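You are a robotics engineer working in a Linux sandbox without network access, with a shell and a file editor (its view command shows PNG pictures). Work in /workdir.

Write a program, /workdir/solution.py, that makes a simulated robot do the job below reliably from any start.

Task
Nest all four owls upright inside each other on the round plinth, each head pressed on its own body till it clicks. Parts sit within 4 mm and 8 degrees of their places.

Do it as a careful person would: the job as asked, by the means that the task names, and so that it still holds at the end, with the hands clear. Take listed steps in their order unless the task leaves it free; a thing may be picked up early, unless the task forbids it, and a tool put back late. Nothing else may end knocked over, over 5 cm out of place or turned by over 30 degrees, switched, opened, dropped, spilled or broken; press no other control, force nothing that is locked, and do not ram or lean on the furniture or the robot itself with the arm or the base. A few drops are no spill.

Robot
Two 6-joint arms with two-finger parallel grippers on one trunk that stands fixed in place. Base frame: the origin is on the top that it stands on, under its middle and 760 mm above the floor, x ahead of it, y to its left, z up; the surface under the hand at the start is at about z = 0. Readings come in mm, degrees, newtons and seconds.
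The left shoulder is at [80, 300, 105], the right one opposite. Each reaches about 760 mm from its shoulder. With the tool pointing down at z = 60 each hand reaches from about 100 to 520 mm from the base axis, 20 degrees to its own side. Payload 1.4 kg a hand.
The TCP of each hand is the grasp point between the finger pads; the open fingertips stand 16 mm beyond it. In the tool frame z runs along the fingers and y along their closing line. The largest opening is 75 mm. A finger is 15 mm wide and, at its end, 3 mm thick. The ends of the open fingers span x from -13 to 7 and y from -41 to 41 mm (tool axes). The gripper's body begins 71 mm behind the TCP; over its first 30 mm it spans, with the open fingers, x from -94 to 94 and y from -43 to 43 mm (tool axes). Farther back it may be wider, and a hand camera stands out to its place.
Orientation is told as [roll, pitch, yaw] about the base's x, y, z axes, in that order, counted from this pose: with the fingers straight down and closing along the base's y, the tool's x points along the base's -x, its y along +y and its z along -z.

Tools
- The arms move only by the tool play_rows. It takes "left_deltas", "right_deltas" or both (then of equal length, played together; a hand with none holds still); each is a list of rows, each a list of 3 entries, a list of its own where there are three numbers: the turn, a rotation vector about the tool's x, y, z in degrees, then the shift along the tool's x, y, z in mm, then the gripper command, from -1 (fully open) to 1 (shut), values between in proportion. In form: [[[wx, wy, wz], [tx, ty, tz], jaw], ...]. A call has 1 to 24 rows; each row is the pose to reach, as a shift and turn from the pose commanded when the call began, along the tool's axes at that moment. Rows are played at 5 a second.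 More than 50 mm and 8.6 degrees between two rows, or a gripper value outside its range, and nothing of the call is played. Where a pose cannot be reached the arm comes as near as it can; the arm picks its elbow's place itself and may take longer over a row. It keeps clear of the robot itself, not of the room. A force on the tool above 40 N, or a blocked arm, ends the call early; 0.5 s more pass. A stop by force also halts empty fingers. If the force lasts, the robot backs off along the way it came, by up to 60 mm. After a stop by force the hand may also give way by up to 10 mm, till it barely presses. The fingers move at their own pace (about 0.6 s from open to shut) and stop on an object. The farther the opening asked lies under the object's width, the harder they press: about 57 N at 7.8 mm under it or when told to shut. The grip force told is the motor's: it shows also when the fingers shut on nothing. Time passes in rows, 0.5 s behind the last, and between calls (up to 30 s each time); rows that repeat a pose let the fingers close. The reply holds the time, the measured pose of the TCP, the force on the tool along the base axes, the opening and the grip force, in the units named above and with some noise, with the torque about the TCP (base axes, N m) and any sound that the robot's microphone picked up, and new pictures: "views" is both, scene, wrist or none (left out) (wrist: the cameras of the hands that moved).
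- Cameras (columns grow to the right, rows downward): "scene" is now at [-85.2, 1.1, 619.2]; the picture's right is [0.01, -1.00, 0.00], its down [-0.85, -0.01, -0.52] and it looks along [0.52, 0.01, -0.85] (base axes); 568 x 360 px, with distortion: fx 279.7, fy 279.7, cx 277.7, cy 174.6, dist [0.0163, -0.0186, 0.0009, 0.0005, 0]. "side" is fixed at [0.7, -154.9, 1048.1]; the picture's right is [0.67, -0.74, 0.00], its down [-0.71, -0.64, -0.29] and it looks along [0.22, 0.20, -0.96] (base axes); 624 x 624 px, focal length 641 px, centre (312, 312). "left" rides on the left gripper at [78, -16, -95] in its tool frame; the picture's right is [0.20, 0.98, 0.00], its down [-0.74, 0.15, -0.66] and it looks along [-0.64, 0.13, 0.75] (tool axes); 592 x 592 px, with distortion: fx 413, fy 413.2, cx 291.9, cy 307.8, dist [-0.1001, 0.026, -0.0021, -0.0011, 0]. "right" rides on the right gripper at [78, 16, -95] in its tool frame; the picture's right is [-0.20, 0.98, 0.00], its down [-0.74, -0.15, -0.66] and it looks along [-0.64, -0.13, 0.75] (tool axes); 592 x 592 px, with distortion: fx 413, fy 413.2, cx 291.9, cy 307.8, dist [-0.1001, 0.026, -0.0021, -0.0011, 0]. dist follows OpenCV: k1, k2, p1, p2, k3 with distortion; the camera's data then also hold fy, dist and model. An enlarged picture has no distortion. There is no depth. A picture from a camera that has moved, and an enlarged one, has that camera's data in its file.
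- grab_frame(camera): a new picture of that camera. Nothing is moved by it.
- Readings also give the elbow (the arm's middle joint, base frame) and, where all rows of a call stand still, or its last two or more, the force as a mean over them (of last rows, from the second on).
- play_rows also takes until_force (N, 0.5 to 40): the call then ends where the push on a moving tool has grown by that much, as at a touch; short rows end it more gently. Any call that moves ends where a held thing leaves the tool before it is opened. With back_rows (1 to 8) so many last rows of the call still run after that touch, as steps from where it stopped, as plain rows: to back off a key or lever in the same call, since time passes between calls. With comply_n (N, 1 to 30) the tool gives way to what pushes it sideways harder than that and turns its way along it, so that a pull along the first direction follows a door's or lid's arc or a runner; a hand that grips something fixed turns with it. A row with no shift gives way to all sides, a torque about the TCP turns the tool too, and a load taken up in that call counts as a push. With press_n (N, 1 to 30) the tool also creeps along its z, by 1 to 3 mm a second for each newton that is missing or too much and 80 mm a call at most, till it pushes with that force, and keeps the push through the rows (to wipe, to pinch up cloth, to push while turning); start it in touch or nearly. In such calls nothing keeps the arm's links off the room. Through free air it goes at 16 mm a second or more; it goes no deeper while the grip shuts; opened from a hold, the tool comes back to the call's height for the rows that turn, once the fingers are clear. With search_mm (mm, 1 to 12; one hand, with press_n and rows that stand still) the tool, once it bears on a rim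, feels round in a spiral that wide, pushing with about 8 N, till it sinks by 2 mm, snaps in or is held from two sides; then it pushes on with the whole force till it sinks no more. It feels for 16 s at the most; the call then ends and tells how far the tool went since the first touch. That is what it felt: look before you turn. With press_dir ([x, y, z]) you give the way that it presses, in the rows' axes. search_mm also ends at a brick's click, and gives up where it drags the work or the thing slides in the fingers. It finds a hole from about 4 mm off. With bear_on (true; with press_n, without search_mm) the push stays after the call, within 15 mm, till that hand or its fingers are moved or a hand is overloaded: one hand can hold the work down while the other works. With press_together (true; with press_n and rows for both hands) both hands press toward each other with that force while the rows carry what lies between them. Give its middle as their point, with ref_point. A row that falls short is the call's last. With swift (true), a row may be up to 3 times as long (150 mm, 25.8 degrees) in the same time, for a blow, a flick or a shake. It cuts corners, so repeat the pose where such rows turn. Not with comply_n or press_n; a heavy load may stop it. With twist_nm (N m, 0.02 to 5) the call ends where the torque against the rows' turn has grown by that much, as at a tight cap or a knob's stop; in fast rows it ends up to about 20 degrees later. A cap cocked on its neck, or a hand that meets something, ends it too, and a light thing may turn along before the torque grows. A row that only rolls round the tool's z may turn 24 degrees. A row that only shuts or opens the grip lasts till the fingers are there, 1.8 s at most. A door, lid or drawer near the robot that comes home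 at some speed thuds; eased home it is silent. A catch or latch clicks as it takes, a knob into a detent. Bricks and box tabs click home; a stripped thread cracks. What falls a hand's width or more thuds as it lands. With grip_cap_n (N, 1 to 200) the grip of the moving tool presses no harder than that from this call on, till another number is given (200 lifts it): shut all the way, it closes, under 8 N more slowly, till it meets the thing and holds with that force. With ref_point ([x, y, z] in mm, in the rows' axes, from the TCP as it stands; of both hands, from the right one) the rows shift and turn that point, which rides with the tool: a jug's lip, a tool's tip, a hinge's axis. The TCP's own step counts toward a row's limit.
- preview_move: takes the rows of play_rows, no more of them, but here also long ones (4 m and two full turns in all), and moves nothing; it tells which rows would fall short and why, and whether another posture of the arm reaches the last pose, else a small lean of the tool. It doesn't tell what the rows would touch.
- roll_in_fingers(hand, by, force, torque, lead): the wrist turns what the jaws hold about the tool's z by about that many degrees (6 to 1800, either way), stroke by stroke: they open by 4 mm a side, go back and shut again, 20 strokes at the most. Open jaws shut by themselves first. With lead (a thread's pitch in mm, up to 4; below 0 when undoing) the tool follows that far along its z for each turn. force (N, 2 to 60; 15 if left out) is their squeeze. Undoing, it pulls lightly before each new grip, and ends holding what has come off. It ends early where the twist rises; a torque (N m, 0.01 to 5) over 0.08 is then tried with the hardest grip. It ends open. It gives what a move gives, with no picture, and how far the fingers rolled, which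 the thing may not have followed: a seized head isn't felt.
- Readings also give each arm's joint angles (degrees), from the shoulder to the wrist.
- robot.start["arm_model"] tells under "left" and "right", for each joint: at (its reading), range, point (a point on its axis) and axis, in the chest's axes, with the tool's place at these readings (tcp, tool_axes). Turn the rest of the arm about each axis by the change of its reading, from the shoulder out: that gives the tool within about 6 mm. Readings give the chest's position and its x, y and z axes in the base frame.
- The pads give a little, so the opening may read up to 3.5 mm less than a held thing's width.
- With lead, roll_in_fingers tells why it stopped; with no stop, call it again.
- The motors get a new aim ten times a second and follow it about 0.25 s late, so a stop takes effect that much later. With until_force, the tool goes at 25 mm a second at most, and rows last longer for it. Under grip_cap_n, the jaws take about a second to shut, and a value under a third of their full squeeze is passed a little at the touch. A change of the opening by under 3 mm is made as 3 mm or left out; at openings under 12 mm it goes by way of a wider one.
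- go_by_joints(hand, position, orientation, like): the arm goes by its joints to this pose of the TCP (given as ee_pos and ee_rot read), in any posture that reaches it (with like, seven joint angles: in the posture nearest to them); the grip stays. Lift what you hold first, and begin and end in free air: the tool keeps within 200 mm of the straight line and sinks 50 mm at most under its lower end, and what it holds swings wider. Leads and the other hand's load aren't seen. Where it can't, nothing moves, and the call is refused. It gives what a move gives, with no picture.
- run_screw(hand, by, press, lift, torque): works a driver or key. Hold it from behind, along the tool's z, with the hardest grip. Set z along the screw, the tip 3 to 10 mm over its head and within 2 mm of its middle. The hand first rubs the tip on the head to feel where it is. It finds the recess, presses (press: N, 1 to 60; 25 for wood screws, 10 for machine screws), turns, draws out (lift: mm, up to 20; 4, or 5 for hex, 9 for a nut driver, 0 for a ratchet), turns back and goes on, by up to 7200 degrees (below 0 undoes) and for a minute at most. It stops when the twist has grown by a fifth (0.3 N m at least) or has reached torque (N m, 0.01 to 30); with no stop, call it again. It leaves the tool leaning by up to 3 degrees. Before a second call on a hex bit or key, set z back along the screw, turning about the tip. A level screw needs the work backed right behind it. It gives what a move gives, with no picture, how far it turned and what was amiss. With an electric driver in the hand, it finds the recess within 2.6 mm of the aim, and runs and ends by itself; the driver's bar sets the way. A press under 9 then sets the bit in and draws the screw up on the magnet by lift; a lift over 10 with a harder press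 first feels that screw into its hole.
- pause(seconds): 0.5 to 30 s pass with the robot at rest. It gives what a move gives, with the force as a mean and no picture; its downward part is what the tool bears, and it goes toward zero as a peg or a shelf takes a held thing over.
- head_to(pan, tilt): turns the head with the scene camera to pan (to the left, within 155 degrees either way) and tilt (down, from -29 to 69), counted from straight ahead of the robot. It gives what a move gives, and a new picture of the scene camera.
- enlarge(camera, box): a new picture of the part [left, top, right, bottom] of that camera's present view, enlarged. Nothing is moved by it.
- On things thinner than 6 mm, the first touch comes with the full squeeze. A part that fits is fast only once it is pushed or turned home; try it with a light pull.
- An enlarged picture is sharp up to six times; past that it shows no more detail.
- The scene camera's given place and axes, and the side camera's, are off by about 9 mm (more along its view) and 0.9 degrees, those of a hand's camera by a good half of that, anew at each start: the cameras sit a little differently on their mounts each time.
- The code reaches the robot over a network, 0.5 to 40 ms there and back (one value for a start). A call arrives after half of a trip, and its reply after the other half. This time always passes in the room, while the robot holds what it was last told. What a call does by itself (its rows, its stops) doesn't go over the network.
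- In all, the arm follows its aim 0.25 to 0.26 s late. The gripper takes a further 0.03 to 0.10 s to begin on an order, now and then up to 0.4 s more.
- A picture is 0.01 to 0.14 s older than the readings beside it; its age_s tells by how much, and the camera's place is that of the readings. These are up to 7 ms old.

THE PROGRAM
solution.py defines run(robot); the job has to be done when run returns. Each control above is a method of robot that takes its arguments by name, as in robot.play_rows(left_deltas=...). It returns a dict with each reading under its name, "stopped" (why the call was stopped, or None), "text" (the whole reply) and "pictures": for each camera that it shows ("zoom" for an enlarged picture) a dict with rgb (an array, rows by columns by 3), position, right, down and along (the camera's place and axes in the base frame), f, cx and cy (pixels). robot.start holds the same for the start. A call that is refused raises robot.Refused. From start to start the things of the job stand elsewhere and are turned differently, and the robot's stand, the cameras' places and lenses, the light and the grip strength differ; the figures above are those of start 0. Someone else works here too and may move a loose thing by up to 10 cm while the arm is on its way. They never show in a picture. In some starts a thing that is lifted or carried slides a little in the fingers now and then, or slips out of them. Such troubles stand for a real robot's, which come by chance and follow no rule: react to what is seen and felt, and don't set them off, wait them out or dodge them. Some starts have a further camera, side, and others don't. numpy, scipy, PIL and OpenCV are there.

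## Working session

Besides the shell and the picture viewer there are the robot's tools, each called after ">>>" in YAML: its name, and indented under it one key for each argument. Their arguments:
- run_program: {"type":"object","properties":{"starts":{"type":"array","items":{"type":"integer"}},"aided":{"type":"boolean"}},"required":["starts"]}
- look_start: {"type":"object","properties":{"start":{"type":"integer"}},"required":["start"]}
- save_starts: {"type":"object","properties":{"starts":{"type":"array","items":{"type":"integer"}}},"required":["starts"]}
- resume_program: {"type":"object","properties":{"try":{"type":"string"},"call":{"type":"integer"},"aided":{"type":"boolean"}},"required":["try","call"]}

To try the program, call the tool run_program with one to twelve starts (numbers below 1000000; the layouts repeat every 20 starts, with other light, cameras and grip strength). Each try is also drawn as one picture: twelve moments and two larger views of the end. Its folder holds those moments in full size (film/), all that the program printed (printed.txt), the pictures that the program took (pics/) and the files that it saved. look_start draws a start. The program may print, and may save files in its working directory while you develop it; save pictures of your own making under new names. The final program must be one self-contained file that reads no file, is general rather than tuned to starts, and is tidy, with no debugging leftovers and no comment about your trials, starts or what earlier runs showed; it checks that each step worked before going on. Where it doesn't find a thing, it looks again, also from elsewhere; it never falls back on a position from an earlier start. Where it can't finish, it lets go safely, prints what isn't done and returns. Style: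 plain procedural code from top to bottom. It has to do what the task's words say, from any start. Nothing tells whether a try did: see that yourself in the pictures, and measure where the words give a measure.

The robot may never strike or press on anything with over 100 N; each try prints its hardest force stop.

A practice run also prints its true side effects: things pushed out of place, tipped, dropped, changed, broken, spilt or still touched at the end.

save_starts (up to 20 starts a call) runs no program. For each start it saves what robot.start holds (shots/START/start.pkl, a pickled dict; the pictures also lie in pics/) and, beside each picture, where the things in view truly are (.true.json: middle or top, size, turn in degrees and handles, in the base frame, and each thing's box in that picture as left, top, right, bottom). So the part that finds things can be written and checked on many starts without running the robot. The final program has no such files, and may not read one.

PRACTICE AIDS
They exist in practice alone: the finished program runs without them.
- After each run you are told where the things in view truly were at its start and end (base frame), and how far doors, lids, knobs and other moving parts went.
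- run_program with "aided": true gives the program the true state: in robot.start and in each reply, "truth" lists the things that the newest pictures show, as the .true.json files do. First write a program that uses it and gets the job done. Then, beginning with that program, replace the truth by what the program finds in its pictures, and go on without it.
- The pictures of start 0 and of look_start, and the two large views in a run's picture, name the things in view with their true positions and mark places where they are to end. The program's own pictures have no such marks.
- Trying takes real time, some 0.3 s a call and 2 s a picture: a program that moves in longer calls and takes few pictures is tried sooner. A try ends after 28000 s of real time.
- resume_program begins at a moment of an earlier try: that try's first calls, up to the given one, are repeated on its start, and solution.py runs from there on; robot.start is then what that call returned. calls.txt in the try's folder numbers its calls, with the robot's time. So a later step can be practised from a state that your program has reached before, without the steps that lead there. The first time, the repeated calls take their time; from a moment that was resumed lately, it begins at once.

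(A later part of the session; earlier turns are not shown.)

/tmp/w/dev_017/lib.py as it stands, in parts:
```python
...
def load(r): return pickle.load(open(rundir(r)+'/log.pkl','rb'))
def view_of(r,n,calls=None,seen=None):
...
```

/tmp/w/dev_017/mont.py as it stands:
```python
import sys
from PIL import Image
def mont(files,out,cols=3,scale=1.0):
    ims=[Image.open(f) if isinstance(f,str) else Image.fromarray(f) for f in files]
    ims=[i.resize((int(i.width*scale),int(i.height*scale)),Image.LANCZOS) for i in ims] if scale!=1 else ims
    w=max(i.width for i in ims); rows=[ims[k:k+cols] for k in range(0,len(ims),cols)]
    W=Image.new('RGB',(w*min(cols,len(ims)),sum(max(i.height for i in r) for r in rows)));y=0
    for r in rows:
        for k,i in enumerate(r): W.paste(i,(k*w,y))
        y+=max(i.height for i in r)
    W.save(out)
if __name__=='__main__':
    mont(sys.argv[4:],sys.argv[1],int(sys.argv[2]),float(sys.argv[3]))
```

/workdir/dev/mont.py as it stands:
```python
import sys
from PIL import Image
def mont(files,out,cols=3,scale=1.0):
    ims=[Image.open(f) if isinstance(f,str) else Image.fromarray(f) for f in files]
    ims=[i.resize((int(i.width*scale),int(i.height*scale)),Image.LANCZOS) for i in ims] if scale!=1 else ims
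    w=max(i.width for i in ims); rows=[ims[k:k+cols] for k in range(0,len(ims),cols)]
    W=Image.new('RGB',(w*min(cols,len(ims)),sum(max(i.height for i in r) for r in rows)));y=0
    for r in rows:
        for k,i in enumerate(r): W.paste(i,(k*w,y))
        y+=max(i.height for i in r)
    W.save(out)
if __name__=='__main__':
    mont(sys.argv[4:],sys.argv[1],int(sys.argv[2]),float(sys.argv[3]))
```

```bash
cd /workdir/dev; python - <<'E'
from lib import *
from mont import mont
ims=[]
for r in ('017_start2','017_start9','017_start12','017_start16','016_start1','014_start5','016_start3','017_start10'):
    calls,seen=load(r); n=next(i for i,c in enumerate(calls) if c[0]=='head_to')
    v,_=view_of(r,n,calls,[])
    s=cv2.medianBlur(v.image,5)
    wood=np.abs(s[...,1:]).max(-1)<0.13
    light=np.median(s[...,0][wood])
    h=np.where(wood,1*(s[...,0]<light-0.22),2).astype(np.uint8)
    img=np.clip(v.rgb,0,255).astype(np.uint8); o=img.copy(); o[h==1]=(0,0,255); o[h==2]=(255,0,0)
    ims+=[img,(0.5*img+0.5*o).astype(np.uint8)]
mont(ims,'/tmp/w/m.png',4,0.62)
E
```

```text
(no output)
```

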